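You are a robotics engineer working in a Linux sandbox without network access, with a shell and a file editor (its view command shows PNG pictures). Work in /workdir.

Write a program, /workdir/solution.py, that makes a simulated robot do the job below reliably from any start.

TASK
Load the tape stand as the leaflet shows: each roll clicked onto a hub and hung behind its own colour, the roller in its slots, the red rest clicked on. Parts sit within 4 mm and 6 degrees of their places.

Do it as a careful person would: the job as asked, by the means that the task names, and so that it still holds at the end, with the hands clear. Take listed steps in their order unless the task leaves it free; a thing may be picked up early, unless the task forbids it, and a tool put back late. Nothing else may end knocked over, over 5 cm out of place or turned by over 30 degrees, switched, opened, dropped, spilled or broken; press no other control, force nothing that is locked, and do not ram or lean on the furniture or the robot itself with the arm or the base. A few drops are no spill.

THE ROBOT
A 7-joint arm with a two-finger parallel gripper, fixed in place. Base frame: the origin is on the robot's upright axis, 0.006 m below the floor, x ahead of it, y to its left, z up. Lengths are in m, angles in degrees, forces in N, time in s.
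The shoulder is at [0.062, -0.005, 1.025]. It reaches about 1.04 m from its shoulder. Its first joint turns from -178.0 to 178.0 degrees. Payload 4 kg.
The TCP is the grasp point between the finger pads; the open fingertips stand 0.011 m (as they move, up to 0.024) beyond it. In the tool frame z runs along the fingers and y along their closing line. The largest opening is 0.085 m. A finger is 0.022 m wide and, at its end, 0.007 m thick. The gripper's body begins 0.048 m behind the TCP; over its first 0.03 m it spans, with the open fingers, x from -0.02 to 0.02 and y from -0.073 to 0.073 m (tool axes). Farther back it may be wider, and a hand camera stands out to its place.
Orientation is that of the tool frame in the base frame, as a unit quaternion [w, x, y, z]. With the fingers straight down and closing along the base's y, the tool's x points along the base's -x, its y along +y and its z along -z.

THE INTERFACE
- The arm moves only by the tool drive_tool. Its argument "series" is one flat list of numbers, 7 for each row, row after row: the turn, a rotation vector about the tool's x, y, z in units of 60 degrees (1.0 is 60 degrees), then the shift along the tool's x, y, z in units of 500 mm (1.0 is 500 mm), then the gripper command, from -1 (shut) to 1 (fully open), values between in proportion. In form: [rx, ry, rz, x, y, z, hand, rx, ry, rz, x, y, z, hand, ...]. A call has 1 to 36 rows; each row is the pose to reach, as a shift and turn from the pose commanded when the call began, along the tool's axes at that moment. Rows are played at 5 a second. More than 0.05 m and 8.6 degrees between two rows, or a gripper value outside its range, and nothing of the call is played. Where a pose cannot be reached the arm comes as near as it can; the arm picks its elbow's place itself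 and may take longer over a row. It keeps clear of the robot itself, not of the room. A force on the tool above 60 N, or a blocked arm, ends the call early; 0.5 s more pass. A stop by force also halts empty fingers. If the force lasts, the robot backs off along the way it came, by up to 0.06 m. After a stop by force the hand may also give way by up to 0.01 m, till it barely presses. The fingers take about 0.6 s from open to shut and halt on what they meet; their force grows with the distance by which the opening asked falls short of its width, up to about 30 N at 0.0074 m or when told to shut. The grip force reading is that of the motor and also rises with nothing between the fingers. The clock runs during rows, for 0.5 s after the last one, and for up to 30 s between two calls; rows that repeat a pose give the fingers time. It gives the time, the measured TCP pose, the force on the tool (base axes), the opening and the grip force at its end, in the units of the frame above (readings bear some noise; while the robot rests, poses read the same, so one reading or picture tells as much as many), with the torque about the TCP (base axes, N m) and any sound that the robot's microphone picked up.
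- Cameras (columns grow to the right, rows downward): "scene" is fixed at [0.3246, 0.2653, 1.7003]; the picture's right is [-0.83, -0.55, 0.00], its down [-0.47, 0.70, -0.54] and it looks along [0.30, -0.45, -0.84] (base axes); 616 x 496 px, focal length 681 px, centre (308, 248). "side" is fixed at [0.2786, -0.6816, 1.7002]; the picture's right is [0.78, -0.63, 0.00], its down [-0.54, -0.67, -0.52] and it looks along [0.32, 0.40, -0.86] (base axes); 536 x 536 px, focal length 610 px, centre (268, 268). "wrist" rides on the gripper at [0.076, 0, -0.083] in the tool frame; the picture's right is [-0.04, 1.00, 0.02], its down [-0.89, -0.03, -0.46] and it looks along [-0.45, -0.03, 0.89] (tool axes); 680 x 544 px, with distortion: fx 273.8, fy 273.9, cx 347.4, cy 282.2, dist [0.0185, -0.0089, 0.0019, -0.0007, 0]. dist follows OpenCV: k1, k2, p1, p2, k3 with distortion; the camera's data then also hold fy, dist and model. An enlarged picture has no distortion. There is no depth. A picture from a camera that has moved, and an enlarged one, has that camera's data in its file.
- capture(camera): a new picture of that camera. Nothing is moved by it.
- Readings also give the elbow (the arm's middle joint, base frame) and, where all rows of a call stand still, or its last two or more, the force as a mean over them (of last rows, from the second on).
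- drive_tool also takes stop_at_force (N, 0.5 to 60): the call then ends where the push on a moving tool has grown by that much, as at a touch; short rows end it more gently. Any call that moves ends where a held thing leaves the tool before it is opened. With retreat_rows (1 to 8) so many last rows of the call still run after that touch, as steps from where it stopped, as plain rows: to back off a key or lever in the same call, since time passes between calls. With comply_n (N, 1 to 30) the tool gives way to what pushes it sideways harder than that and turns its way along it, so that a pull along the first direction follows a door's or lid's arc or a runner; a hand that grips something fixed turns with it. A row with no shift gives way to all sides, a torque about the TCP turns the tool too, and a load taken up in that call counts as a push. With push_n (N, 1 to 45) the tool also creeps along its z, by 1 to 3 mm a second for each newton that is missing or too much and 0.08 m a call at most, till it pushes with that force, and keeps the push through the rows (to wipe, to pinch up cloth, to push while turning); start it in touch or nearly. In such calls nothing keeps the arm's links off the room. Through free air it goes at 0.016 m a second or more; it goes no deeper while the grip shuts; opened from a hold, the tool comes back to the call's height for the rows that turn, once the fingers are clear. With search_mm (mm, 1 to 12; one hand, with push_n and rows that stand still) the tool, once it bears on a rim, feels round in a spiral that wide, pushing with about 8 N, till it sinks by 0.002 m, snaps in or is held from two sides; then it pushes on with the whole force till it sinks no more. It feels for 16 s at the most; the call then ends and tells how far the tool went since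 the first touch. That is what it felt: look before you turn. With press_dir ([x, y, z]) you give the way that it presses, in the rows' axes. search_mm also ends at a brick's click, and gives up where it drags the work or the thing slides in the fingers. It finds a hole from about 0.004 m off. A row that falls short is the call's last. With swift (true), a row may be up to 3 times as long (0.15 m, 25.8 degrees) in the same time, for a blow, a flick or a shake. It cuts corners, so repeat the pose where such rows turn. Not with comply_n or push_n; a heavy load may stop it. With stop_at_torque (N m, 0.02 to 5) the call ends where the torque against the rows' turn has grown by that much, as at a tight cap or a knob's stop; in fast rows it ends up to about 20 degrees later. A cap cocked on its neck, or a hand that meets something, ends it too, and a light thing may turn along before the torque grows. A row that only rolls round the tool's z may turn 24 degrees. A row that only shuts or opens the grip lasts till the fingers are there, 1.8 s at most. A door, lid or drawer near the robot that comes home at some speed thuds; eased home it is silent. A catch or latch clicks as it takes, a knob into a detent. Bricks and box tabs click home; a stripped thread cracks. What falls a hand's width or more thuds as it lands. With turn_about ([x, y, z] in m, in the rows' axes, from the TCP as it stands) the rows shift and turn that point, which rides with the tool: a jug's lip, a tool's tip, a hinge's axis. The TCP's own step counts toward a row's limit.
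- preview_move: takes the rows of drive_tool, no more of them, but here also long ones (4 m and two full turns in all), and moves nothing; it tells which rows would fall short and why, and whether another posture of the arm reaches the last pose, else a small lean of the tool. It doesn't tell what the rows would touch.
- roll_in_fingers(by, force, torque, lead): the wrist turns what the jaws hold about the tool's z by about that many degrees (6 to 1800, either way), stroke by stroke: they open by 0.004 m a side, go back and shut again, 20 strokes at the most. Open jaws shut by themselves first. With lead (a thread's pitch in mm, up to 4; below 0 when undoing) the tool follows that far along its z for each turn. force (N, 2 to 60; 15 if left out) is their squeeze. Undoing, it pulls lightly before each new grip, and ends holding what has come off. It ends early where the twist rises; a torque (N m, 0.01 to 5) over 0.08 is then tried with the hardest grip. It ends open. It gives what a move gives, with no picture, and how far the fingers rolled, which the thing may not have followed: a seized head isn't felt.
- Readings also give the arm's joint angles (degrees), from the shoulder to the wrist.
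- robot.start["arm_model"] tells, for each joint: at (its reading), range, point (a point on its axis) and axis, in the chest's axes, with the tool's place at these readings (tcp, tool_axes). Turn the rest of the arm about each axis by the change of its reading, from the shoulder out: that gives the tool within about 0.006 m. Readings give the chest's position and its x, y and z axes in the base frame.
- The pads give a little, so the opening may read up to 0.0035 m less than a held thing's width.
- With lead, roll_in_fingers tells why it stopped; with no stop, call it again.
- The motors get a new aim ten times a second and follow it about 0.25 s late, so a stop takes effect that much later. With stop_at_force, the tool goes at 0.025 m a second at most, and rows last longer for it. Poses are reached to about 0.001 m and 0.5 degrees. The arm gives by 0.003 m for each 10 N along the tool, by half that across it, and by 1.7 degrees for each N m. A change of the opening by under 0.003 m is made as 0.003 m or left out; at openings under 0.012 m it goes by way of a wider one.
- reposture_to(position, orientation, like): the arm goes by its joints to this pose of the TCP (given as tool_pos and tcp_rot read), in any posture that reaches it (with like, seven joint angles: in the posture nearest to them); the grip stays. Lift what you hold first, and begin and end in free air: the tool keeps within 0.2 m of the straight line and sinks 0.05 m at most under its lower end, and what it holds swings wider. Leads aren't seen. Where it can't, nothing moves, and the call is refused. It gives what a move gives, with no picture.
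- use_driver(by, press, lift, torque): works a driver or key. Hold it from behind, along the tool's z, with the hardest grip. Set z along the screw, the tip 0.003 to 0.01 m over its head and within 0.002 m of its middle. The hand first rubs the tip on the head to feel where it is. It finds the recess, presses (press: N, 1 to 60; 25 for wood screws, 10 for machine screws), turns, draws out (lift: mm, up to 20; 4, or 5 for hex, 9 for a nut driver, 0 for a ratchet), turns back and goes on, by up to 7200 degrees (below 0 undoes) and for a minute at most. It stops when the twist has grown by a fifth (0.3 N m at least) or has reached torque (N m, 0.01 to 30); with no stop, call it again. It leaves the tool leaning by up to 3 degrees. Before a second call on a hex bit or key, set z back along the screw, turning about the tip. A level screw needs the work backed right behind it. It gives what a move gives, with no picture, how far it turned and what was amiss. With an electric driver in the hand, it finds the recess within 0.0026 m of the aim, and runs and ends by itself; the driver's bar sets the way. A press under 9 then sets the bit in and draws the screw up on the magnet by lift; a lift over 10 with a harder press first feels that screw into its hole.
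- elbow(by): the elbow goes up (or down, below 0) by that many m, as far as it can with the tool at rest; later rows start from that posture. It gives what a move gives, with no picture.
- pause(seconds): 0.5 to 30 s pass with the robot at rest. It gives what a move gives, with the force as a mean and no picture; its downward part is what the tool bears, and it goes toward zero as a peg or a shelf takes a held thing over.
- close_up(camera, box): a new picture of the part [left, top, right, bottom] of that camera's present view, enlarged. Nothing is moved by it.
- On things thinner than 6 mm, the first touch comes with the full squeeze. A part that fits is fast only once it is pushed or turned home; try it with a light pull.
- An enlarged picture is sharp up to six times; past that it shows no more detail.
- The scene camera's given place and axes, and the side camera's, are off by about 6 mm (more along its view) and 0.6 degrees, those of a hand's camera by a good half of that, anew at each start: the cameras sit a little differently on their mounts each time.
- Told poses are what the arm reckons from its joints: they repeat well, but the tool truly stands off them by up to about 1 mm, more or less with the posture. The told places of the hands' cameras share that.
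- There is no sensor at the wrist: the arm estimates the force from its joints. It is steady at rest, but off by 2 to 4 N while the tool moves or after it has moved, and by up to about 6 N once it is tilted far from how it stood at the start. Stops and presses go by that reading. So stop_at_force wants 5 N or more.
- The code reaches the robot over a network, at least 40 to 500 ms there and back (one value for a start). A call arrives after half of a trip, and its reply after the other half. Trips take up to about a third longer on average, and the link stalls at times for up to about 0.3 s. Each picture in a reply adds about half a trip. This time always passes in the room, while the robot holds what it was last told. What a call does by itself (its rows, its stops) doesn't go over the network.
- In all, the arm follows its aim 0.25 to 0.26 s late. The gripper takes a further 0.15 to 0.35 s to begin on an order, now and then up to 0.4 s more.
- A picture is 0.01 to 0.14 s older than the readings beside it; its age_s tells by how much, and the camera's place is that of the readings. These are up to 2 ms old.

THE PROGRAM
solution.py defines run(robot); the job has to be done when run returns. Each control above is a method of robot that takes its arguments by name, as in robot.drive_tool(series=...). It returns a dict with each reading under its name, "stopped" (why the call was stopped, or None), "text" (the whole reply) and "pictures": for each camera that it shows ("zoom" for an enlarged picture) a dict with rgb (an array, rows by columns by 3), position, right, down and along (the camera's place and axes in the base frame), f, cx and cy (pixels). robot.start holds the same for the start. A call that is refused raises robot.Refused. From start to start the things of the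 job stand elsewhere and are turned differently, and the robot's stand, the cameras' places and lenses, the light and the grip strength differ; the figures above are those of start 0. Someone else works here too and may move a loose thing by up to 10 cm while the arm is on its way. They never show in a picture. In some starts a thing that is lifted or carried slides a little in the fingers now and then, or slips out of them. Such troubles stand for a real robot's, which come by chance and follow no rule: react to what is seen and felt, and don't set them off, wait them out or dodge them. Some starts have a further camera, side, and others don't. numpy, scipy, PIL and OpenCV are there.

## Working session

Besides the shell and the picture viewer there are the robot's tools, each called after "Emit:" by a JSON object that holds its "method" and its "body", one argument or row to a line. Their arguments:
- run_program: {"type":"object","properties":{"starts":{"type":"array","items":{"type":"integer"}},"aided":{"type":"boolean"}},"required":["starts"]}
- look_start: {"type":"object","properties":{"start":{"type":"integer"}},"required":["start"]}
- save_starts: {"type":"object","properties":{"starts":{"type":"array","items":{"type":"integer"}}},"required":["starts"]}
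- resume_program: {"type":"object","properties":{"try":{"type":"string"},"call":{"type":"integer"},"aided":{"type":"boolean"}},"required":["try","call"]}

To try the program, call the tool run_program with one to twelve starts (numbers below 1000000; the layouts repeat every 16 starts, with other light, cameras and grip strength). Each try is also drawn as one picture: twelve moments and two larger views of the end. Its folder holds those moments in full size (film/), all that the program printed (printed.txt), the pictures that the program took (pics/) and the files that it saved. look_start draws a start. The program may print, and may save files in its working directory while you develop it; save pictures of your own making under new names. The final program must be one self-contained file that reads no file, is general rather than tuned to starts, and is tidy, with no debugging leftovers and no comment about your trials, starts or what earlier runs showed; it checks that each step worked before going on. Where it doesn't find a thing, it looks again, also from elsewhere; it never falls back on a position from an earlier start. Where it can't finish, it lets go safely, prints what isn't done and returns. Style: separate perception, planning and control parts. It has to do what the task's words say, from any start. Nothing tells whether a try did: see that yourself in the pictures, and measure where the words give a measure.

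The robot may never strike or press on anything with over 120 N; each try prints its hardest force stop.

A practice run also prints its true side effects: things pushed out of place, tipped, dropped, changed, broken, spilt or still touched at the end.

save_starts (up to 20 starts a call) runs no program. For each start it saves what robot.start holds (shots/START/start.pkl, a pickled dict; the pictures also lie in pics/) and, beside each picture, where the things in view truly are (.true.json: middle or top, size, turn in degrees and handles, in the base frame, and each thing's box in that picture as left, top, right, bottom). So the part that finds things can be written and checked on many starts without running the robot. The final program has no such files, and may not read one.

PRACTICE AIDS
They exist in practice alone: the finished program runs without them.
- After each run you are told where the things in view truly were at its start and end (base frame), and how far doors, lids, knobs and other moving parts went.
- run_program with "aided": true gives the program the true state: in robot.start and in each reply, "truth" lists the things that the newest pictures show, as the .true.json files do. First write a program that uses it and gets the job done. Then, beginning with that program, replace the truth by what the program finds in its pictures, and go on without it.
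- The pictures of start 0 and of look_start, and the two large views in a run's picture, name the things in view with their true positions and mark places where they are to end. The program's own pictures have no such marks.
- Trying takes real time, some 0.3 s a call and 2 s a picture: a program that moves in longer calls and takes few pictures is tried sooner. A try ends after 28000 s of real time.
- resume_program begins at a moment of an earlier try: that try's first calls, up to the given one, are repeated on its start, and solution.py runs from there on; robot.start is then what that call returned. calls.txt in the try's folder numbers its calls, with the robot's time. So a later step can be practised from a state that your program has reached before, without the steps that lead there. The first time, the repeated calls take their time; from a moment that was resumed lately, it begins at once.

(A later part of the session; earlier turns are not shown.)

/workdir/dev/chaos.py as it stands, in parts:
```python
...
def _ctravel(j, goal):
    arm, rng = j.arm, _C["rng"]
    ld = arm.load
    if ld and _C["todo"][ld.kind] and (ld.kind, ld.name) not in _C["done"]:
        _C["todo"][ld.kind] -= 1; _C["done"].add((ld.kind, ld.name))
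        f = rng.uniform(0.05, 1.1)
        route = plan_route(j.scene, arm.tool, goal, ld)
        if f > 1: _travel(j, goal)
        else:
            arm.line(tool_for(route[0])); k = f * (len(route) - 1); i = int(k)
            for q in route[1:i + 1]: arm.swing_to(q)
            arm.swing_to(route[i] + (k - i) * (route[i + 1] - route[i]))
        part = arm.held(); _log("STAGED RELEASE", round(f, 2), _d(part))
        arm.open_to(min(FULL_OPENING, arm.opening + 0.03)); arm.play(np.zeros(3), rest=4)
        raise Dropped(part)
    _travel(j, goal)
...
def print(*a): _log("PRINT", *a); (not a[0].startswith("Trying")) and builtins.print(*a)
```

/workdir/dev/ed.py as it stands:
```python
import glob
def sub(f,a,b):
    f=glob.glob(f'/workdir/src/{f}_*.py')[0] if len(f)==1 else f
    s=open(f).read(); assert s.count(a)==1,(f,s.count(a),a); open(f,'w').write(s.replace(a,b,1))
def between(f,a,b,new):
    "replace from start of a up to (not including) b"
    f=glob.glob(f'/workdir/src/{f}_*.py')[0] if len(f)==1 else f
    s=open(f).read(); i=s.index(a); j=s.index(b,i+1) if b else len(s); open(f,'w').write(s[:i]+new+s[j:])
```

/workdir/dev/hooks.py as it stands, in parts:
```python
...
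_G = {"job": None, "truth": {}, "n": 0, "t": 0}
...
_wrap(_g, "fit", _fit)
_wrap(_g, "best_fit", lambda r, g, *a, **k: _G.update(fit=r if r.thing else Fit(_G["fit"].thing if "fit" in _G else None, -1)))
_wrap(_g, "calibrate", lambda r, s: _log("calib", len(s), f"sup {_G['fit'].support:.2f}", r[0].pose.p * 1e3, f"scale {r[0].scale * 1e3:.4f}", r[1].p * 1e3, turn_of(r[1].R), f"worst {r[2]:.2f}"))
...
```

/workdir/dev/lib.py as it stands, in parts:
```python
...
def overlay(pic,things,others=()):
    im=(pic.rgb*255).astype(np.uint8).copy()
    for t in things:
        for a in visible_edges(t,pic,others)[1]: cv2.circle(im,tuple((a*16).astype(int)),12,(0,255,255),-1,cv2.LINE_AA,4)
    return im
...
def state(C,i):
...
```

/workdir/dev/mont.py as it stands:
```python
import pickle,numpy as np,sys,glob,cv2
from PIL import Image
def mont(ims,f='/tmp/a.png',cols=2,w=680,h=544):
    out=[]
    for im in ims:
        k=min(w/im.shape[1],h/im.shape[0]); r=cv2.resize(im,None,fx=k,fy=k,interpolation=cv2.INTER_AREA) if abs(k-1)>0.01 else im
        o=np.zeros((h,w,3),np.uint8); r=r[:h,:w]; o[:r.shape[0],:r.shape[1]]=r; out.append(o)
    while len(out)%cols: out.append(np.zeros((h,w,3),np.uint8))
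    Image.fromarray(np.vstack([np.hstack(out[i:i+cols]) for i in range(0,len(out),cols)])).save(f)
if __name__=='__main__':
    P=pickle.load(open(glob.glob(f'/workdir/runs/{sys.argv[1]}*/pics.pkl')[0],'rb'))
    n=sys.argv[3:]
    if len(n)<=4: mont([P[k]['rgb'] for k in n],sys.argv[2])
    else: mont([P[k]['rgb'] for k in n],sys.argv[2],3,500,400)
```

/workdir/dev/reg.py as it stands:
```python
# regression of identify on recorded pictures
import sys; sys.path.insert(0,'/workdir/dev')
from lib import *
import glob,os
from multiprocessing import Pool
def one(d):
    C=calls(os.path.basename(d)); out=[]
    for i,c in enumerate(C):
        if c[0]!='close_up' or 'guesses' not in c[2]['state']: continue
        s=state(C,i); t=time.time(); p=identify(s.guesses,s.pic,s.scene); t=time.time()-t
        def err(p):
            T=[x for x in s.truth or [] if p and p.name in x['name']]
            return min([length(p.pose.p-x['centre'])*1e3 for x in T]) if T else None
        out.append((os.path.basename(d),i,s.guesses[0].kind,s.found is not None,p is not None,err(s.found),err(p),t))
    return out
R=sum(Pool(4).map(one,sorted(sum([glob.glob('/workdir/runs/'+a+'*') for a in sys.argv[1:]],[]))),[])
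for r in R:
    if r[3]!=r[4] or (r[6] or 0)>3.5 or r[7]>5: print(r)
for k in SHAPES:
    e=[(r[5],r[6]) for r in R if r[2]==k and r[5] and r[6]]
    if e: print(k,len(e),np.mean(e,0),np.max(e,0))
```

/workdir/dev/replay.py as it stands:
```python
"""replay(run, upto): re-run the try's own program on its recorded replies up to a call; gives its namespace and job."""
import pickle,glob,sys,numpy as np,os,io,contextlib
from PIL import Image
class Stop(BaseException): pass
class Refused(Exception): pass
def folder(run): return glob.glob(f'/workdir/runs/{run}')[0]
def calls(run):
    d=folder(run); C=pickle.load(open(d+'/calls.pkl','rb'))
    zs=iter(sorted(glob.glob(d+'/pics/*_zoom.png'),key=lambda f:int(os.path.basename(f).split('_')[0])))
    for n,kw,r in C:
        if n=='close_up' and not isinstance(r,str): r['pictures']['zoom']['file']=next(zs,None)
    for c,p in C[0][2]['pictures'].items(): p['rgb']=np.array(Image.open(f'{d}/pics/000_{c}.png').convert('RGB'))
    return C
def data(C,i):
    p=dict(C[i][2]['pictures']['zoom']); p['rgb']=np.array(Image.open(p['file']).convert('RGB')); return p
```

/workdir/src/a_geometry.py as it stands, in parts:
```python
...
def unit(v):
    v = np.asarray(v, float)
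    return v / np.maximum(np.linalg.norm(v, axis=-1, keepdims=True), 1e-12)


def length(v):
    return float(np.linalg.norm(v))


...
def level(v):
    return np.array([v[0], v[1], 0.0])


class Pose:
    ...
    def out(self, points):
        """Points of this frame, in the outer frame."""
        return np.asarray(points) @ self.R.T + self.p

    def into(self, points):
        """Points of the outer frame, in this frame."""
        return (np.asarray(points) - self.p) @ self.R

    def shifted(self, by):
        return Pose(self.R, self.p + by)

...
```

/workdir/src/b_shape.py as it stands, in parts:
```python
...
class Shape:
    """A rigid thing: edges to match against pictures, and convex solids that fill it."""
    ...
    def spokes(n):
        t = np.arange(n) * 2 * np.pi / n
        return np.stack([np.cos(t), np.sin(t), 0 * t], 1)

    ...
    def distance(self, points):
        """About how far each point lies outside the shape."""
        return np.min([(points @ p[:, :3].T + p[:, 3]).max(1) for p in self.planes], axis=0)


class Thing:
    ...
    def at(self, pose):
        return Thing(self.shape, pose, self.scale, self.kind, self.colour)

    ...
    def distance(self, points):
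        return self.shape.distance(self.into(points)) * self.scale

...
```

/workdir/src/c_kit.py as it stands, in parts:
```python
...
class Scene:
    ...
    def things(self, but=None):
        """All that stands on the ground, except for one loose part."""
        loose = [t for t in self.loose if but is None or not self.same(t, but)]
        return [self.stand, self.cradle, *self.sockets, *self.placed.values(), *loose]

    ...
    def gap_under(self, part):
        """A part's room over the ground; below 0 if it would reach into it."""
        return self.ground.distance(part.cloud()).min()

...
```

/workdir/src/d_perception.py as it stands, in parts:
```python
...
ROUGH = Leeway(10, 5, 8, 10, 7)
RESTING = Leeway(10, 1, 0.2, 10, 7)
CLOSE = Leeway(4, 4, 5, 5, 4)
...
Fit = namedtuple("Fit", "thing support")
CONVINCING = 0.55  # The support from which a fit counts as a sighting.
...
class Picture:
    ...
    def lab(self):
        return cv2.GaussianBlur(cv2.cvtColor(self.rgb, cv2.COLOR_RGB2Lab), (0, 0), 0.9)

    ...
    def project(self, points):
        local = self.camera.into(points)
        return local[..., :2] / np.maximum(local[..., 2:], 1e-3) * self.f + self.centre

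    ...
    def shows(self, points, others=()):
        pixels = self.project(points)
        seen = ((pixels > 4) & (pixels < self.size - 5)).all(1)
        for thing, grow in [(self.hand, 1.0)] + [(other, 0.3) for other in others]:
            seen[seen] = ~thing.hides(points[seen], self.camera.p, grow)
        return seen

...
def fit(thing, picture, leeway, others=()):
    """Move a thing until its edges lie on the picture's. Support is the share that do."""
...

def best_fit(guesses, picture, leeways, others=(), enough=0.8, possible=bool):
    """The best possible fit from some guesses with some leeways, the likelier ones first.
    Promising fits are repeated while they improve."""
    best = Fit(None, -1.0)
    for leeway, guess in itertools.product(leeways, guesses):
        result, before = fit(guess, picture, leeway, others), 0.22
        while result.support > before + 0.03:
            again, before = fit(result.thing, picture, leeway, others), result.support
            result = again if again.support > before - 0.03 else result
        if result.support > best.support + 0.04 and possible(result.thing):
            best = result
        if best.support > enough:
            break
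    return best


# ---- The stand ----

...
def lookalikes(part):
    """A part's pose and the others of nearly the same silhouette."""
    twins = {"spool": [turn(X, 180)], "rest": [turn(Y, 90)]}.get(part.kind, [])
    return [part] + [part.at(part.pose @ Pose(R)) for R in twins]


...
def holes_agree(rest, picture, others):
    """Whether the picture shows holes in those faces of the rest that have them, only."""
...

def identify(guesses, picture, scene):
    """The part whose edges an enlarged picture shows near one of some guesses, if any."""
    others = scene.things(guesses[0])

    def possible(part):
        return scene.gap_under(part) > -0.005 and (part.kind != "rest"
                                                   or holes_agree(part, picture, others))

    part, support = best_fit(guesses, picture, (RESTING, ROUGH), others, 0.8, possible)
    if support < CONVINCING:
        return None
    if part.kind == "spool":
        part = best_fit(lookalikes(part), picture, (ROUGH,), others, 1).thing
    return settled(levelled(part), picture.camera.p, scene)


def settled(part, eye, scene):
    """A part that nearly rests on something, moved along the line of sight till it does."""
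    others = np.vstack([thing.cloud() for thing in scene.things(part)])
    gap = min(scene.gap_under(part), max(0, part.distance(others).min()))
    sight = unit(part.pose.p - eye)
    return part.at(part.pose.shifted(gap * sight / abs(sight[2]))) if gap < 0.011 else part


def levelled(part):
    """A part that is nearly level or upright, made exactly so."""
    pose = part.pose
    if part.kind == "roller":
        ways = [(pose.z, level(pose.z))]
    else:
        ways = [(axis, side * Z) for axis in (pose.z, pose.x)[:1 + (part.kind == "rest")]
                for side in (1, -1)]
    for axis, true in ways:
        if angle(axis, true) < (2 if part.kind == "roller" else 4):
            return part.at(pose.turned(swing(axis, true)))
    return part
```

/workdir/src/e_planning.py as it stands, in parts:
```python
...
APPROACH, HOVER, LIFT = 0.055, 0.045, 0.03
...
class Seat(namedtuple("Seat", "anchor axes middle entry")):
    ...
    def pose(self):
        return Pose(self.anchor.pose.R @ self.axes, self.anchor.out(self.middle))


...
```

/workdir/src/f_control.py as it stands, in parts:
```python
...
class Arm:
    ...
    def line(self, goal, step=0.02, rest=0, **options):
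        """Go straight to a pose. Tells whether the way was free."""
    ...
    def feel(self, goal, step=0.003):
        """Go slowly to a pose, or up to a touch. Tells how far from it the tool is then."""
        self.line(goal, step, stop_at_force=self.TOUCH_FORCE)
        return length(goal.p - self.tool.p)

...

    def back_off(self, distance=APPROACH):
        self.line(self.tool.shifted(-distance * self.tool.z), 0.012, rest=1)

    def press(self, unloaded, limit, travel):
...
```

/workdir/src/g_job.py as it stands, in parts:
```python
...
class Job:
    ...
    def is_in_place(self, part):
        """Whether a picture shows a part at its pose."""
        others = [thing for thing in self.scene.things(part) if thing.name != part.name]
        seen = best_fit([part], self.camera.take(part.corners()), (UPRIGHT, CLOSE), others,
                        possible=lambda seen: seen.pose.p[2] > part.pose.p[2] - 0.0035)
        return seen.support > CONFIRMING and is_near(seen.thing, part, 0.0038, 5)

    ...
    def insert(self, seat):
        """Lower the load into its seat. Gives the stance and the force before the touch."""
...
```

Emit:
{"method": "run_program", "body": {
  "starts": [1,3,5,6,9,12],
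  "aided": true
}}

```text
start 1: the program ran to its end; ended at 704 s after 415 calls; force stops 0; side effects: none; picture: runs/012_start1/film.png
truly, at the start (base frame, m): tape hub middle [0.532, -0.144, 0.874], turned -99.0 degrees; tape hub middle [0.546, -0.06, 0.874], turned -99.0 degrees; tape hub middle [0.559, 0.023, 0.874], turned -99.0 degrees; guide roller middle [0.448, -0.602, 0.865], turned -9.0 degrees; pink marking tape roll middle [0.617, -0.152, 0.859], turned 35.0 degrees; green marking tape roll middle [0.659, -0.09, 0.859], turned 108.0 degrees; orange marking tape roll middle [0.68, 0.026, 0.859], turned 112.0 degrees; red tape rest middle [0.562, -0.648, 0.858], turned -97.0 degrees; tape stand base middle [0.546, -0.337, 0.882], turned -99.0 degrees; tape stand parts board middle [0.561, -0.339, 0.85], turned -99.0 degrees
truly, at the end (base frame, m): tape hub middle [0.578, -0.406, 0.905], turned -9.0 degrees; tape hub middle [0.589, -0.344, 0.905], turned 171.0 degrees; tape hub middle [0.599, -0.281, 0.905], turned -9.0 degrees; guide roller middle [0.534, -0.334, 0.891], turned -9.0 degrees; pink marking tape roll middle [0.599, -0.281, 0.905], turned 171.0 degrees; green marking tape roll middle [0.589, -0.344, 0.905], turned -9.0 degrees; orange marking tape roll middle [0.578, -0.406, 0.905], turned 171.0 degrees; red tape rest middle [0.502, -0.329, 0.896], turned 81.0 degrees; tape stand base middle [0.546, -0.337, 0.882], turned -99.0 degrees; tape stand parts board middle [0.561, -0.339, 0.85], turned -99.0 degrees; tape stand leaflet middle [0.823, -0.414, 0.986], turned -102.0 degrees
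The tape stand is loaded.

start 3: the program ran to its end; ended at 1096 s after 518 calls; force stops 0; side effects: tp roller on the floor; picture: runs/012_start3/film.png
truly, at the start (base frame, m): tape hub middle [0.589, -0.037, 0.75], turned -113.0 degrees; tape hub middle [0.568, 0.067, 0.749], turned 42.0 degrees; tape hub middle [0.591, 0.111, 0.75], turned -91.0 degrees; guide roller middle [0.575, -0.447, 0.741], turned -1.0 degrees; pink marking tape roll middle [0.699, -0.062, 0.736], turned 101.0 degrees; green marking tape roll middle [0.68, 0.044, 0.736], turned 134.0 degrees; orange marking tape roll middle [0.688, 0.116, 0.736], turned -47.0 degrees; red tape rest middle [0.679, -0.478, 0.735], turned -131.0 degrees
truly, at the end (base frame, m): tape hub middle [0.664, -0.26, 0.777], turned 179.0 degrees; tape hub middle [0.664, -0.204, 0.777], turned 179.0 degrees; tape hub middle [0.665, -0.149, 0.777], turned -1.0 degrees; guide roller middle [-0.3, -0.499, 0.001], turned -57.0 degrees; pink marking tape roll middle [0.665, -0.149, 0.777], turned 179.0 degrees; green marking tape roll middle [0.664, -0.204, 0.777], turned -1.0 degrees; orange marking tape roll middle [0.664, -0.26, 0.777], turned -1.0 degrees; red tape rest middle [0.679, -0.478, 0.735], turned -131.0 degrees; tape stand base middle [0.626, -0.204, 0.756], turned -91.0 degrees; tape stand parts board middle [0.639, -0.204, 0.728], turned -91.0 degrees; tape stand leaflet middle [0.899, -0.306, 0.839], turned -93.0 degrees
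Not done: roller, rest.

start 5: the program ran to its end; ended at 1163 s after 682 calls; force stops 0; side effects: none; picture: runs/012_start5/film.png
truly, at the start (base frame, m): tape hub middle [0.609, 0.156, 0.871], turned -79.0 degrees; tape hub middle [0.593, 0.241, 0.871], turned -79.0 degrees; tape hub middle [0.577, 0.326, 0.871], turned -79.0 degrees; guide roller middle [0.687, -0.316, 0.862], turned 11.0 degrees; pink marking tape roll middle [0.707, 0.189, 0.856], turned 102.0 degrees; green marking tape roll middle [0.707, 0.356, 0.856], turned -101.0 degrees; orange marking tape roll middle [0.7, 0.261, 0.856], turned 118.0 degrees; red tape rest middle [0.816, -0.397, 0.854], turned 129.0 degrees; tape stand base middle [0.69, -0.025, 0.879], turned -79.0 degrees; tape stand parts board middle [0.705, -0.023, 0.847], turned -79.0 degrees
truly, at the end (base frame, m): tape hub middle [0.746, -0.081, 0.903], turned -169.0 degrees; tape hub middle [0.734, -0.017, 0.903], turned 11.0 degrees; tape hub middle [0.721, 0.048, 0.903], turned 11.0 degrees; guide roller middle [0.677, -0.027, 0.889], turned 11.0 degrees; pink marking tape roll middle [0.721, 0.048, 0.903], turned 11.0 degrees; green marking tape roll middle [0.734, -0.017, 0.903], turned -169.0 degrees; orange marking tape roll middle [0.746, -0.081, 0.903], turned 11.0 degrees; red tape rest middle [0.775, -0.301, 0.855], turned 10.0 degrees; tape stand base middle [0.69, -0.025, 0.879], turned -79.0 degrees; tape stand parts board middle [0.705, -0.023, 0.847], turned -79.0 degrees; tape stand leaflet middle [0.968, 0.024, 0.98], turned -80.0 degrees
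Not done: rest.

start 6: the program ran to its end; ended at 653 s after 416 calls; force stops 0; side effects: none; picture: runs/012_start6/film.png
truly, at the start (base frame, m): tape hub middle [0.542, 0.077, 0.696], turned -84.0 degrees; tape hub middle [0.535, 0.155, 0.696], turned -84.0 degrees; tape hub middle [0.527, 0.233, 0.696], turned -84.0 degrees; guide roller middle [0.575, -0.355, 0.687], turned 6.0 degrees; pink marking tape roll middle [0.656, 0.239, 0.682], turned -50.0 degrees; green marking tape roll middle [0.664, 0.096, 0.682], turned 40.0 degrees; orange marking tape roll middle [0.63, 0.167, 0.682], turned -158.0 degrees; red tape rest middle [0.656, -0.376, 0.681], turned -119.0 degrees; tape stand base middle [0.6, -0.093, 0.703], turned -84.0 degrees; tape stand parts board middle [0.614, -0.092, 0.674], turned -84.0 degrees
truly, at the end (base frame, m): tape hub middle [0.646, -0.148, 0.725], turned 5.0 degrees; tape hub middle [0.64, -0.089, 0.725], turned -174.0 degrees; tape hub middle [0.634, -0.03, 0.725], turned -173.0 degrees; guide roller middle [0.588, -0.093, 0.712], turned -175.0 degrees; pink marking tape roll middle [0.634, -0.03, 0.725], turned -173.0 degrees; green marking tape roll middle [0.64, -0.089, 0.725], turned 6.0 degrees; orange marking tape roll middle [0.646, -0.148, 0.725], turned -175.0 degrees; red tape rest middle [0.559, -0.097, 0.716], turned 96.0 degrees; tape stand base middle [0.6, -0.093, 0.703], turned -84.0 degrees; tape stand parts board middle [0.614, -0.092, 0.674], turned -84.0 degrees; tape stand leaflet middle [0.855, -0.04, 0.79], turned -82.0 degrees
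The tape stand is loaded.

start 9: the program ran to its end; ended at 523 s after 254 calls; force stops 0; side effects: none; picture: runs/012_start9/film.png
truly, at the start (base frame, m): tape hub middle [0.65, -0.084, 0.759], turned -97.0 degrees; tape hub middle [0.66, -0.007, 0.759], turned -97.0 degrees; tape hub middle [0.669, 0.069, 0.759], turned -97.0 degrees; guide roller middle [0.59, -0.503, 0.75], turned -7.0 degrees; pink marking tape roll middle [0.754, 0.068, 0.745], turned 100.0 degrees; green marking tape roll middle [0.756, -0.109, 0.745], turned -32.0 degrees; orange marking tape roll middle [0.765, -0.009, 0.745], turned 172.0 degrees; red tape rest middle [0.685, -0.509, 0.744], turned 46.0 degrees; tape stand base middle [0.67, -0.259, 0.766], turned -97.0 degrees; tape stand parts board middle [0.683, -0.26, 0.737], turned -97.0 degrees
truly, at the end (base frame, m): tape hub middle [0.65, -0.084, 0.759], turned -97.0 degrees; tape hub middle [0.219, -0.001, 0.066], turned -118.0 degrees; tape hub middle [0.67, 0.069, 0.759], turned -97.0 degrees; guide roller middle [0.59, -0.503, 0.75], turned -7.0 degrees; pink marking tape roll middle [0.219, -0.001, 0.066], turned 73.0 degrees; green marking tape roll middle [0.756, -0.109, 0.745], turned -32.0 degrees; orange marking tape roll middle [0.765, -0.009, 0.745], turned 172.0 degrees; red tape rest middle [0.685, -0.509, 0.744], turned 46.0 degrees; tape stand base middle [0.67, -0.259, 0.766], turned -97.0 degrees; tape stand parts board middle [0.683, -0.26, 0.737], turned -97.0 degrees; tape stand leaflet middle [0.939, -0.289, 0.852], turned -98.0 degrees
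Not done: pink, green, orange, roller, rest.

start 12: the program ran to its end; ended at 681 s after 326 calls; force stops 0; side effects: none; picture: runs/012_start12/film.png
truly, at the start (base frame, m): tape hub middle [0.653, 0.067, 0.844], turned 18.0 degrees; tape hub middle [0.614, 0.17, 0.847], turned -85.0 degrees; tape hub middle [0.607, 0.251, 0.847], turned -85.0 degrees; guide roller middle [0.652, -0.362, 0.838], turned 5.0 degrees; pink marking tape roll middle [0.733, 0.269, 0.833], turned -19.0 degrees; green marking tape roll middle [0.746, 0.115, 0.833], turned -160.0 degrees; orange marking tape roll middle [0.716, 0.202, 0.833], turned -172.0 degrees; red tape rest middle [0.773, -0.408, 0.831], turned 44.0 degrees
truly, at the end (base frame, m): tape hub middle [0.655, 0.034, 0.837], turned 60.0 degrees; tape hub middle [0.716, -0.024, 0.877], turned -175.0 degrees; tape hub middle [0.722, -0.086, 0.877], turned -175.0 degrees; guide roller middle [0.652, -0.362, 0.838], turned 5.0 degrees; pink marking tape roll middle [0.716, -0.024, 0.877], turned -175.0 degrees; green marking tape roll middle [0.722, -0.086, 0.877], turned -175.0 degrees; orange marking tape roll middle [0.716, 0.202, 0.833], turned -172.0 degrees; red tape rest middle [0.773, -0.408, 0.831], turned 44.0 degrees; tape stand base middle [0.681, -0.09, 0.855], turned -85.0 degrees; tape stand parts board middle [0.695, -0.088, 0.824], turned -85.0 degrees; tape stand leaflet middle [0.96, -0.149, 0.955], turned -86.0 degrees
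Not done: orange, roller, rest.
```

```bash
cd /workdir; for s in 1 3 5 6 9 12; do echo "== $s"; awk '/STAGED/{print; w=1; next} w&&/identify OK/{print; w=0} /PRINT Trying/&&!/slipped/{c[$0]++; sub(/^\[[0-9 s]*\]/,""); if($0!=l) print; l=$0}' runs/012_start$s/log.txt | sed 's/identify OK//; s/STAGED RELEASE/REL/; s/cpu.*//; s/PRINT Trying again//' | cut -c1-130 | head -24; done
```

```text
== 1
[45 80s] REL 0.25 roll/pink [ 17.9 239.5  91. ] tilt 0.1 hd 15.6 ERR [-14.1  48.1  82.6] Ttilt 0
[51 86s]  12 sup 0.94 roll/pink [ 19.  239.7   9.8] tilt 0.0 hd 3.2 ERR [-0.  -0.8  1.4] Ttilt 0 
[94 152s] REL 0.26 spool/pink [-49.7 283.5 111.4] tilt 26.9 hd -59.5 ERR [-15.8 -71.6  88. ] Ttilt 0
[101 163s]  24 sup 0.93 spool/pink [-75.9 382.6  23.1] tilt 151.1 hd -158.0 ERR [ 0.3 -1.6  1.7] Ttilt 151 
[176 295s] REL 0.3 spool/green [-60.  213.7 128. ] tilt 33.2 hd -66.4 ERR [-23.1 -55.9 104.6] Ttilt 0
[183 306s]  24 sup 0.91 spool/green [-52.2 228.5  22.5] tilt 29.6 hd 52.3 ERR [-0.  -1.5  1.1] Ttilt 30 
[293 482s] REL 0.46 roller/ [-171.6 -173.3   92.2] tilt 91.3 hd 173.7 ERR [-98.4 121.   77.8] Ttilt 90
[306 511s]  12 sup 0.65 roller/ [-164.  -172.4    5.6] tilt 95.6 hd 173.7 ERR [-1.8 -0.3  1.2] Ttilt 95 
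[350 595s] REL 0.77 rest/ [-57.9 -71.6  85.9] tilt 91.1 hd -90.2 up 1.1 ERR [-83.8 249.2  78.5] Ttilt 0
[358 607s]  24 sup 0.96 rest/ [-164.6  -69.9   -4. ] tilt 90.0 hd -93.8 up 0.0 ERR [ 0.1 -0.9  0.6] Ttilt 0 
 : the rest is not where it was.
== 3
[45 83s] REL 0.59 hub/ [-66.2 251.8  79.6] tilt 0.2 hd 75.0 ERR [ -3.8 -18.1  59.2] Ttilt 0
[51 90s]  1 sup 0.94 roll/pink [ 70.6 142.9   8.2] tilt 0.0 hd 179.7 ERR [ 0.2 -0.   0.9] Ttilt 0 
[58 103s] REL 0.96 roll/pink [-62.2 309.7  67.6] tilt 0.2 hd -45.5 ERR [-129.8  168.8   60.3] Ttilt 0
[65 110s]  12 sup 0.95 roll/pink [-65.2 311.7  24.9] tilt 50.6 hd -170.8 ERR [-0.8 -0.2  1.5] Ttilt 50 
[136 228s] REL 0.31 spool/pink [-57.2 225.3  92.2] tilt 32.5 hd -59.1 ERR [-19.2 -88.7  70.9] Ttilt 0
[144 240s]  24 sup 0.87 spool/pink [-191.5  167.2    9.1] tilt 29.8 hd -138.2 ERR [0.6 0.4 0.7] Ttilt 30 
[212 349s] REL 0.8 spool/green [ -1.9  81.4 108.4] tilt 80.5 hd -84.7 ERR [  34.8 -159.4   87.1] Ttilt 0
[219 358s]  24 sup 0.83 spool/green [-187.2   17.8    9. ] tilt 29.7 hd -114.4 ERR [ 0.6 -0.1  0.7] Ttilt 30 
[324 522s] REL 0.49 roller/ [ -66.5 -127.3   74.9] tilt 89.5 hd -89.8 ERR [-17.1 116.9  62.6] Ttilt 90
[332 535s]  12 sup 0.69 roller/ [-59.7 -22.4  33.4] tilt 96.3 hd -89.7 ERR [866.3 273.7 761. ] Ttilt 90 
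 : the roller is not where it was.
== 5
[44 81s] REL 0.83 roll/pink [-46.2 352.7  90.8] tilt 0.3 hd -27.8 ERR [-125.9  124.2   82.2] Ttilt 0
[50 89s]  12 sup 0.94 roll/pink [-47.5 310.1  28.1] tilt 48.5 hd 91.5 ERR [0.6 0.1 1.4] Ttilt 131 
[96 162s] REL 0.45 spool/pink [-51.3 213.6 121.7] tilt 45.4 hd -64.5 ERR [  23.5 -150.6   98.1] Ttilt 180
[103 173s]  24 sup 0.90 spool/pink [-65.2 239.4  22.8] tilt 30.0 hd -152.4 ERR [1.1 0.3 1.1] Ttilt 150 
[175 290s] REL 0.87 spool/green [ 19.1  55.7 131.1] tilt 81.8 hd -85.7 ERR [ 105.5 -208.9  107.4] Ttilt 0
[219 357s]  2 sup 0.87 roller/ [ -56.6 -285.1   14.5] tilt 90.0 hd 90.0 ERR [ 0.4  0.2 -0.2] Ttilt 90 
 : the fingers did not get hold of the orange.
[338 546s] REL 0.41 roller/ [ -65.7 -176.1   85.9] tilt 96.7 hd -162.9 ERR [-28.5 105.7  71.2] Ttilt 90
[346 554s]  12 sup 0.87 roller/ [ -60.5 -180.6    9.1] tilt 90.0 hd 17.1 ERR [0.4 0.2 1.4] Ttilt 90 
[388 636s] REL 0.4 rest/ [ -50.8 -178.2   79.9] tilt 96.7 hd -73.2 up 6.7 ERR [-142.5  187.4   73.2] Ttilt 0
[396 647s]  24 sup 0.95 rest/ [ -30.8 -173.2   22.3] tilt 83.8 hd 113.5 up 88.0 ERR [ 0.3 -0.1  0.6] Ttilt 87 
 : the rest could not go to its seat as it lay.
 : the fingers did not get hold of the rest.
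 : the rest could not go to its seat as it lay.
 : the fingers did not get hold of the rest.
 : the rest could not go to its seat as it lay.
 : the fingers did not get hold of the rest.
 : the rest could not go to its seat as it lay.
== 6
[43 82s] REL 0.74 roll/pink [-25.7 335.6  88.1] tilt 0.2 hd 135.6 ERR [-111.7   -0.3   80.7] Ttilt 0
[57 100s]  12 sup 0.94 roll/pink [ 24.  348.    8.7] tilt 0.0 hd 83.1 ERR [ 0.7 -0.4  1.3] Ttilt 180 
[102 172s] REL 0.77 spool/pink [-16.9 146.   92. ] tilt 77.8 hd -78.6 ERR [  43.8 -183.3   70.6] Ttilt 180
[117 195s]  24 sup 0.88 spool/pink [ 19.4 146.4  26.2] tilt 90.4 hd -85.6 ERR [-0.1 -0.5  1.8] Ttilt 90 
 : the green is not where it was.
[199 317s] REL 0.94 spool/green [ 26.6  29.3 140.3] tilt 86.5 hd -88.0 ERR [  90.  -217.4  118.8] Ttilt 0
[206 326s]  24 sup 0.82 spool/green [-39.9 -57.2  44.8] tilt 90.6 hd 145.3 ERR [0.8 0.2 2.4] Ttilt 90 
[320 510s] REL 0.62 roller/ [-51.1 -94.8  76.4] tilt 90.4 hd 90.2 ERR [-15.8 162.8  63.9] Ttilt 90
[328 518s]  12 sup 0.83 roller/ [-281.3 -103.8   -2.7] tilt 90.0 hd -89.6 ERR [1.8 0.4 0.8] Ttilt 90 
[370 596s] REL 0.66 rest/ [-47.7 -90.   85.6] tilt 98.0 hd -43.0 up 9.2 ERR [-93.9 188.9  79.2] Ttilt 0
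[377 603s]  24 sup 0.91 rest/ [ -82.  -120.8    7.2] tilt 90.0 hd 134.0 up 0.0 ERR [-0.1  0.   0.8] Ttilt 0 
== 9
[45 83s] REL 0.99 roll/pink [-70.2 325.3  68.3] tilt 0.2 hd 93.6 ERR [-112.7    4.3   60.3] Ttilt 0
[52 90s]  12 sup 0.93 roll/pink [-70.3 325.1  24.2] tilt 45.5 hd 178.9 ERR [ 0.2 -0.8  0.1] Ttilt 45 
[100 171s] REL 0.53 spool/pink [-117.4  152.7  100.9] tilt 54.4 hd -74.5 ERR [-87.1 -86.1  78.9] Ttilt 0
[109 183s]  5 sup 0.76 hub/ [-42.3 170.9  24.8] tilt 0.0 hd 29.0 ERR [-0.3 -0.3  2.7] Ttilt 0 
 : the pink is not where it was.
== 12
[44 77s] REL 0.7 hub/ [-42.9 168.2  73.2] tilt 10.0 hd -19.4 ERR [-29.9   7.8  53.8] Ttilt 36
[50 85s]  1 sup 0.93 roll/pink [ 83.5 352.5   9.1] tilt 0.0 hd 49.0 ERR [-0.6  0.7  0.6] Ttilt 0 
[58 99s] REL 0.88 roll/pink [-51.3 350.2  90.5] tilt 0.4 hd 33.3 ERR [-134.7  -13.7   82. ] Ttilt 0
[65 106s]  12 sup 0.94 roll/pink [-48.1 347.5  28.1] tilt 29.5 hd 153.7 ERR [-0.3 -0.2 -6.3] Ttilt 29 
[110 182s] REL 0.33 spool/pink [-63.2 184.4 109.5] tilt 32.3 hd -64.8 ERR [-13.6 -80.9  87.1] Ttilt 0
[118 193s]  24 sup 0.93 spool/pink [-78.3 231.6  21.4] tilt 29.7 hd 64.1 ERR [ 0.  -0.3  0.9] Ttilt 30 
 : the hub could not go to its seat as it lay.
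[195 320s] REL 0.52 spool/green [-174.9  189.8  124.2] tilt 52.7 hd -66.9 ERR [-117.4 -166.6  101.7] Ttilt 0
[202 328s]  24 sup 0.91 spool/green [-196.   278.9    9.9] tilt 29.7 hd 52.4 ERR [-0.4  0.3  1.5] Ttilt 30 
```

```bash
cd /workdir; awk '/^\[396 /{f=1} f' runs/012_start5/log.txt | head -36 | sed 's/cpu.*//' | cut -c1-165; echo; grep -B14 -A3 "hub could not" runs/012_start12/log.txt | head -24 | sed 's/cpu.*//' | cut -c1-165; tail -12 runs/012_start12/log.txt | head -6 | cut -c1-165
```

```text
[396 647s] identify OK 24 sup 0.95 rest/ [ -30.8 -173.2   22.3] tilt 83.8 hd 113.5 up 88.0 ERR [ 0.3 -0.1  0.6] Ttilt 87 
[396 647s] surveyed ['rest'] 
[396 647s] plan_grip None
[396 647s] plan_grip cost 0.7 tilt 7 camhd 124 hold [27.1 20.2  0. ] open 30 skew 0 q [-19.  58.  -0.  39.  -5.  86. 144.] 
[402 664s] identify OK 7 sup 0.88 rest/ [ -31.6 -171.4   22.7] tilt 83.3 hd 113.6 up 88.0 ERR [-0.9  1.5  1. ] Ttilt 87 
[407 672s] feel [0.4 0.5 0.5] 0.43deg F [-2.8  0.2  2.2]
[408 673s] closed 16.5 F [-3.   0.   2.1]
[409 675s] plan_placing cost 4.4 tilt 51 camhd 11 hold [27.1 20.2  0. ] open 24 skew 0 q [-3. 68. -0. 42. 55. 67. -8.] 
[415 687s] load sup 0.83 slid [-2.4 -0.   0.7] 0.6deg rest/ [  27.9 -283.7   59.3] tilt 89.5 hd 0.4 up 140.8 ERR [0.1 1.  0.6] Ttilt 38 w 16.5 
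[417 692s] feel [ 0.7 -0.4  0.2] 0.17deg F [-4.2  0.8  0.9]
[419 696s] PRINT Trying again: the rest could not go to its seat as it lay.
[419 696s] === STEP rest
[425 703s] identify OK 24 sup 0.88 rest/ [  35.5 -291.9   18.9] tilt 85.0 hd 179.2 up 93.5 ERR [ 4.1  1.3 11.2] Ttilt 90 
[425 703s] surveyed ['rest'] 
[425 703s] plan_grip None
[425 703s] plan_grip cost 0.2 tilt 25 camhd 12 hold [26.4 12.2  0. ] open 30 skew 0 q [-27.  61.  -0.  40. -14.  58.  43.] 
[429 714s] identify OK 7 sup 0.83 rest/ [  37.3 -291.7   18. ] tilt 85.5 hd 179.3 up 93.5 ERR [ 5.9  1.9 10.4] Ttilt 90 
[434 721s] feel [-0.2  0.1 -0.4] 0.28deg F [-1.1  1.7  1.8]
[435 723s] closed 0.0 F [-2.7  2.4  5.5]
[437 726s] PRINT Trying again: the fingers did not get hold of the rest.
[437 726s] === STEP rest
[442 732s] identify OK 24 sup 0.83 rest/ [  31.1 -297.3   19.5] tilt 84.6 hd -0.6 up 87.5 ERR [-0.2  1.2 11.8] Ttilt 90 
[442 732s] surveyed ['rest'] 
[442 732s] plan_grip None
[442 732s] plan_grip cost 0.7 tilt 21 camhd 11 hold [27.6 15.9  0. ] open 30 skew 0 q [-27.  65.  -0.  28. -11.  69.  39.] 
[446 742s] identify OK 7 sup 0.95 rest/ [  33.4 -297.9    9.1] tilt 90.0 hd -1.0 up 90.0 ERR [2.1 1.1 1.4] Ttilt 90 
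[446 742s] plan_grip cost 0.3 tilt 30 camhd 10 hold [26.4 12.2  0. ] open 30 skew 0 q [-30.  60.  -0.  45. -24.  53.  50.] 
[449 746s] identify OK 7 sup 0.93 rest/ [  29.7 -297.9    9.1] tilt 90.0 hd -1.1 up 90.0 ERR [-1.5  0.4  1.4] Ttilt 90 
[454 754s] feel [-0.9  0.9  0.2] 0.31deg F [-1.1  1.7  2.5]
[455 755s] closed 16.5 F [-1.2  2.1  2.8]
[456 757s] plan_placing cost 4.9 tilt 57 camhd 35 hold [26.4 12.2  0. ] open 30 skew 0 q [-11.  52.  -0.  87. 110.  29. -64.] 
[461 767s] load sup 0.90 slid [ 1.4 -0.4 -0.6] 0.6deg rest/ [  31.8 -281.3   64. ] tilt 89.2 hd 0.5 up 140.4 ERR [-1.4  1.1  0.3] Ttilt 39 w 16.5 
[463 773s] feel [-0.  -0.6 -1. ] 0.13deg F [-1.5  2.5  2.2]
[465 776s] PRINT Trying again: the rest could not go to its seat as it lay.
[465 776s] === STEP rest
[472 786s] identify OK 24 sup 0.84 rest/ [  30.7 -290.4   19.5] tilt 84.6 hd -1.0 up 87.3 ERR [ 0.2  0.9 11.9] Ttilt 90 

[121 193s] plan_grip cost 0.4 tilt 35 camhd 69 hold [-8.7  0.   4.1] open 69 skew 0 q [ -5.  39.  -0. 103. -56.  42. 118.] 
[126 210s] identify OK 1 sup 0.95 spool/pink [-78.8 232.   21.4] tilt 29.7 hd 63.8 ERR [-0.4  0.1  0.9] Ttilt 30 
[130 217s] feel [0.4 0.4 0. ] 0.07deg F [-0.6 -0.5 -1.4]
[131 219s] closed 54.8 F [-0.4 -0.6  1.2]
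[132 221s] plan_placing cost 0.3 tilt 25 camhd -83 hold [-8.7  0.   4.1] open 69 skew 0 q [-14.  58.  -0.  46. -26.  80. -64.] 
[138 235s] load sup 0.88 slid [-0.2  0.2  0.2] 0.2deg spool/pink [40.4 62.2 97.7] tilt 89.7 hd -89.8 ERR [-0.5 -0.3  0.3] Ttilt 90 w 54.8 
[139 235s] seat sup 0.88 [-0.4 -0.2 -0.2] [-0.2  0.2 -0. ]
[141 238s] feel [-0.5  0.8  0.1] 0.33deg F [-0.7  0.6 -0.8]
[145 245s] feel [-0.4 -0.1  0.7] 0.33deg F [ 2.  -1.1  0.3]
[146 245s] load sup 0.92 slid [-0.3  0.1  0.5] 0.1deg spool/pink [39.8 61.8 53.3] tilt 89.8 hd -90.0 ERR [-1.   0.2  0.9] Ttilt 90 w 54.8 
[149 249s] seated True sup 0.93 [-0.8 -0.7  0.3] spool/pink [39.9 60.9 53.4] tilt 90.1 hd -90.0 ERR [-0.9 -0.6  1. ] Ttilt 90
[149 249s] === STEP green
[149 249s] plan_grip None
[149 249s] plan_grip None
[149 249s] PRINT Trying again: the hub could not go to its seat as it lay.
[149 249s] === STEP green
[149 249s] plan_grip cost 0.0 tilt 10 camhd 0 hold [-2.2  0.  14.9] open 69 skew 0 q [ 10.  55.   0.  55.   2.  59. -11.] 
[155 257s] identify OK 1 sup 0.93 roll/green [ 82.9 197.3   9.1] tilt 0.0 hd -2.2 ERR [-0.3  0.1  0.6] Ttilt 0 
--
[204 328s] plan_grip cost 0.5 tilt 36 camhd 64 hold [-8.7  0.   4.1] open 69 skew 0 q [ -2.  33.  -0. 123. -70.  38. 130.] 
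[211 358s] identify OK 1 sup 0.94 spool/green [-196.2  279.1    9.9] tilt 29.6 hd 51.9 ERR [-0.6  0.5  1.5] Ttilt 30 
[215 365s] feel [-0.2  0.7 -0.1] 0.49deg F [ 0.4 -0.7 -1.4]
[216 367s] closed 53.3 F [ 0.3 -1.  -1.5]
[217 369s] plan_placing cost 0.4 tilt 27 camhd -80 hold [-8.7  0.   4.1] open 67 skew 0 q [-20.  59.  -0.  47. -27.  79. -56.] 
[319 661s] identify no 12 sup 0.38 hub/ [ 57.9 281.   19.2] tilt 0.1 hd 32.8 ERR [ 58.3 162.2   6.8] Ttilt 108 cpu 2.5
[320 661s] identify no 12 sup 0.09 hub/ [ -49.2 -116.3   33.1] tilt 55.3 hd -104.1 ERR [ -79.7 -123.1  -19.3] Ttilt 90 cpu 2.3
[321 661s] identify OK 12 sup 0.83 hub/ [-15.3 125.5  14.1] tilt 107.5 hd -31.1 ERR [-0.7  0.8  1.7] Ttilt 108 cpu 0.2
[322 661s] identify no 2 sup -1.00 roller/ [-70.7  -9.7  11.5] tilt 90.1 hd 93.0 ERR [-40.6 257.2  -2. ] Ttilt 90 cpu 0.4
[322 661s] surveyed ['orange', 'hub'] cpu 15.8
[322 661s] plan_grip None
```

```bash
cd /workdir/dev; cat > /tmp/e.py <<'E'
import sys; sys.path.insert(0,'/workdir/dev')
from ed import *
between('d','def best_fit','# ---- The stand','''def best_fit(guesses, picture, leeways, others=(), enough=0.8, doubt=lambda thing: 0):
    """The best fit from some guesses with some leeways, the likelier ones first. Promising
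    fits are repeated while they improve. The doubt about a pose counts against its support."""
    best = Fit(None, -np.inf)
    for leeway, guess in itertools.product(leeways, guesses):
        result, before = fit(guess, picture, leeway, others), 0.22
        while result.support > before + 0.03:
            again, before = fit(result.thing, picture, leeway, others), result.support
            result = again if again.support > before - 0.03 else result
        support = result.support - doubt(result.thing)
        if support > best.support + 0.04:
            best = Fit(result.thing, support)
        if best.support > enough:
            break
    return best


''')
between('d','def identify','def levelled','''def identify(guesses, picture, scene):
    """The part whose edges an enlarged picture shows near one of some guesses, if any."""
    others = scene.things(guesses[0])
    props = np.vstack([thing.cloud() for thing in others])

    def settled(part):
        """A part that nearly rests on something, moved along the line of sight till it does."""
        part, sight = levelled(part), unit(part.pose.p - picture.camera.p)
        gap = min(scene.gap_under(part), max(0, part.distance(props).min()))
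        return part.at(part.pose.shifted(gap * sight / abs(sight[2]))) if gap < 0.011 else part

    def doubt(part):
        if part.kind == "rest" and not holes_agree(part, picture, others):
            return 1
        if scene.gap_under(part) < -0.005:
            return 1
        return 0 if is_borne(settled(part), scene.ground, props) else 0.2

    part, support = best_fit(guesses, picture, (RESTING, ROUGH), others, 0.8, doubt)
    if support < CONVINCING:
        return None
    if part.kind == "spool":
        part = best_fit(lookalikes(part), picture, (ROUGH,), others, 1).thing
    return settled(part)


def is_borne(part, ground, props):
    """Whether a part touches the ground, or points of other things, all round its middle."""
    cloud = part.cloud()
    contacts = np.vstack([cloud[ground.distance(cloud) < 0.003],
                          props[part.distance(props) < 0.004]])
    reaches = ((contacts - part.pose.p) @ Shape.spokes(24).T).max(0, initial=-1)
    return reaches.min() > -0.008


''')
sub('g','possible=lambda seen: seen.pose.p[2] > part.pose.p[2] - 0.0035','doubt=lambda seen: seen.pose.p[2] < part.pose.p[2] - 0.0035')
sub('f','''    def back_off(self, distance=APPROACH):
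        self.line(self.tool.shifted(-distance * self.tool.z), 0.012, rest=1)
''','''    def back_off(self):
        """Draw the fingers away. One that lies under a part first slides out on the level."""
        if abs(self.tool.y[2]) > 0.6:
            self.feel(self.tool.shifted(-0.014 * unit(level(self.tool.z))))
        self.line(self.tool.shifted(-APPROACH * self.tool.z), 0.012, rest=1)
''')
sub('/workdir/dev/hooks.py','''_G.update(fit=r if r.thing else Fit(_G["fit"].thing if "fit" in _G else None, -1))''','''_G.update(fit=r)''')
E
python /tmp/e.py; time python reg.py 012_start5 012_start6 012_start1 012_start3 2>&1 | sed 's/\([0-9]\.[0-9]\)[0-9]*/\1/g'
```

```text
('012_start1', 300, 'roller', False, False, None, None, 8.5)
('012_start1', 306, 'roller', True, True, 2.1, 2.1, 10.6)
('012_start12', 65, 'roll', True, True, 6.3, 6.3, 3.3)
('012_start12', 72, 'roll', True, True, 6.7, 6.7, 0.3)
('012_start12', 119, 'hub', True, True, 3.6, 3.6, 0.4)
('012_start12', 202, 'spool', True, True, 1.5, 1.5, 17.0)
('012_start12', 241, 'hub', False, False, None, None, 5.9)
('012_start12', 242, 'hub', False, False, None, None, 6.1)
('012_start12', 243, 'hub', True, True, 3.5, 3.5, 0.4)
('012_start12', 278, 'hub', True, True, 1.9, 1.9, 8.5)
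('012_start12', 294, 'hub', False, False, None, None, 5.2)
('012_start12', 302, 'hub', True, True, 1.8, 1.8, 7.9)
('012_start12', 312, 'hub', False, False, None, None, 5.3)
('012_start12', 313, 'hub', True, True, 3.7, 3.7, 0.3)
('012_start3', 332, 'roller', True, False, 1185.1, None, 12.0)
('012_start3', 337, 'roller', False, False, None, None, 5.2)
('012_start3', 343, 'roller', True, False, 1179.4, None, 8.4)
('012_start3', 348, 'roller', False, False, None, None, 5.0)
('012_start3', 354, 'roller', False, False, None, None, 6.7)
('012_start3', 361, 'roller', True, True, 1164.9, 1164.9, 10.3)
('012_start3', 372, 'roller', False, False, None, None, 7.9)
('012_start3', 380, 'roller', True, True, 1167.1, 1167.1, 10.6)
('012_start3', 391, 'roller', False, False, None, None, 6.5)
('012_start3', 398, 'roller', False, False, None, None, 5.1)
('012_start3', 399, 'roller', True, False, 1172.3, None, 10.0)
('012_start3', 410, 'roller', False, False, None, None, 5.2)
('012_start3', 418, 'roller', True, True, 1166.9, 1167.3, 4.8)
('012_start3', 424, 'roller', True, True, 1168.5, 1168.5, 1.9)
('012_start3', 443, 'roller', True, False, 1177.5, None, 4.6)
('012_start3', 453, 'roller', True, False, 1187.1, None, 4.7)
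('012_start3', 470, 'roller', True, True, 1167.5, 1167.5, 4.8)
('012_start3', 481, 'roller', True, False, 1178.4, None, 3.9)
('012_start3', 497, 'roller', True, True, 1172.0, 1172.0, 4.5)
('012_start3', 503, 'roller', True, False, 1173.0, None, 1.8)
('012_start3', 506, 'roller', True, False, 1180.3, None, 1.9)
('012_start5', 345, 'roller', False, False, None, None, 9.4)
('012_start5', 396, 'rest', True, True, 0.6, 0.6, 5.8)
('012_start5', 425, 'rest', True, True, 12.0, 1.4, 10.8)
('012_start5', 442, 'rest', True, True, 11.9, 4.4, 9.4)
('012_start5', 472, 'rest', True, True, 11.9, 4.9, 8.9)
('012_start5', 476, 'rest', True, True, 3.8, 3.8, 2.1)
('012_start5', 502, 'rest', True, True, 11.9, 4.5, 8.0)
('012_start5', 532, 'rest', True, True, 4.9, 4.9, 9.6)
('012_start5', 561, 'rest', True, True, 5.4, 5.4, 7.7)
('012_start5', 590, 'rest', True, True, 11.9, 4.9, 8.2)
('012_start5', 607, 'rest', True, True, 4.7, 4.7, 3.6)
('012_start5', 636, 'rest', True, True, 12.3, 5.0, 4.3)
('012_start6', 28, 'hub', True, True, 4.0, 4.0, 4.4)
('012_start6', 29, 'hub', True, True, 3.6, 3.6, 3.3)
('012_start6', 30, 'hub', True, True, 3.7, 3.7, 4.0)
('012_start6', 219, 'spool', True, True, 2.7, 2.7, 26.0)
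('012_start6', 327, 'roller', False, False, None, None, 10.5)
('012_start6', 328, 'roller', True, True, 2.0, 2.0, 5.8)
roll 42 [1.5 1.5] [6.7 6.7]
hub 34 [2.3 2.3] [4.0 4.0]
spool 35 [1.5 1.5] [3.2 3.2]
roller 20 [351.2 351.2] [1172.0 1172.0]
rest 40 [4.1 2.3] [12.3  5.4]
real	3m31.013s
user	6m3.120s
sys	0m0.380s
```

```bash
cd /workdir/dev; cat > /tmp/v2.py <<'E'
import sys; sys.path.insert(0,'/workdir/dev')
from lib import *
import glob,os
T=[];F=[]
for d in sorted(glob.glob('/workdir/runs/01[12]_*')):
    C=calls(os.path.basename(d))
    for i,c in enumerate(C):
        if c[0]!='close_up': continue
        st=c[2]['state']
        if (st.get('found') or [0])[0]=='roller':
            s=state(C,i); p=s.found; pts=p.out(np.outer(np.arange(-80,81,4),Z)); pts=pts[s.pic.shows(pts,s.scene.things(p))]
            u,v=s.pic.project(pts).round().astype(int).T; c=s.pic.lab[v,u]
            tr=[x for x in s.truth if 'roller' in x['name']]; ok=tr and length(p.pose.p-tr[0]['centre'])<0.02
            (T if ok else F).append((round(float(np.percentile(c[:,0],75)/np.percentile(s.pic.lab[...,0],75)),2),round(float(np.percentile(np.hypot(c[:,1],c[:,2]),75)))))
print(sorted(T)[-12:],max(t[1] for t in T),len(T)); print(sorted(F))
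E
python /tmp/v2.py
```

```text
[(0.53, 1), (0.53, 3), (0.53, 4), (0.55, 10), (0.56, 5), (0.56, 5), (0.57, 4), (0.58, 3), (0.58, 3), (0.59, 6), (0.64, 4), (0.78, 7)] 10 32
[(0.46, 8), (0.47, 12), (0.48, 8), (0.53, 18), (0.54, 18), (0.55, 19), (0.56, 20), (0.57, 6), (0.57, 12), (0.58, 17), (0.59, 17), (0.61, 15), (0.61, 16), (1.08, 55)]
```

```bash
cd /workdir; grep -h "identify OK.*roller/" runs/01[012]_*/log.txt | sed 's/.*sup //' | awk '{s=$1; sub(/.*ERR \[/,""); gsub(/\]/," "); e=sqrt($1^2+$2^2); print (e>20?"F":"T"), s}' | sort | awk '{a[$1]=a[$1]" "$2} END{for(k in a) print k, a[k]}'; cd dev; cat > /tmp/v2.py <<'E'
import sys; sys.path.insert(0,'/workdir/dev')
from lib import *
ims=[]
for run,i in (('012_start3',361),('012_start3',424),('012_start1',306)):
    C=calls(run); s=state(C,i); p=identify(s.guesses,s.pic,s.scene); print(s.scene.stand.into(p.pose.p),fit(p,s.pic,CLOSE,s.scene.things(p)).support,s.scene.gap_under(p)); ims.append(overlay(s.pic,[p],s.scene.things(p)))
mont(ims,cols=3,w=560,h=450)
E
python /tmp/v2.py
```

```text
F  0.56 0.59 0.59 0.59 0.60 0.60 0.62 0.66 0.66 0.67 0.68 0.68 0.69 0.70 0.70
T  0.62 0.65 0.82 0.82 0.82 0.83 0.83 0.83 0.83 0.83 0.83 0.83 0.83 0.83 0.84 0.84 0.84 0.84 0.84 0.84 0.85 0.85 0.85 0.85 0.85 0.85 0.85 0.85 0.85 0.85 0.85 0.85 0.86 0.86 0.86 0.86 0.86 0.86 0.86 0.86 0.86 0.86 0.87 0.87 0.87 0.87 0.87 0.88 0.88 0.88 0.88 0.88 0.88 0.88 0.88 0.92
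[-90.8714 -21.222   25.0901] 0.5584905660377358 0.002970560845604168
[-84.647  -17.5224  23.0197] 0.4571428571428572 -0.0017918825820397808
[-166.6858 -175.2468    5.706 ] 0.6647398843930635 1.7475977365240842e-18
```

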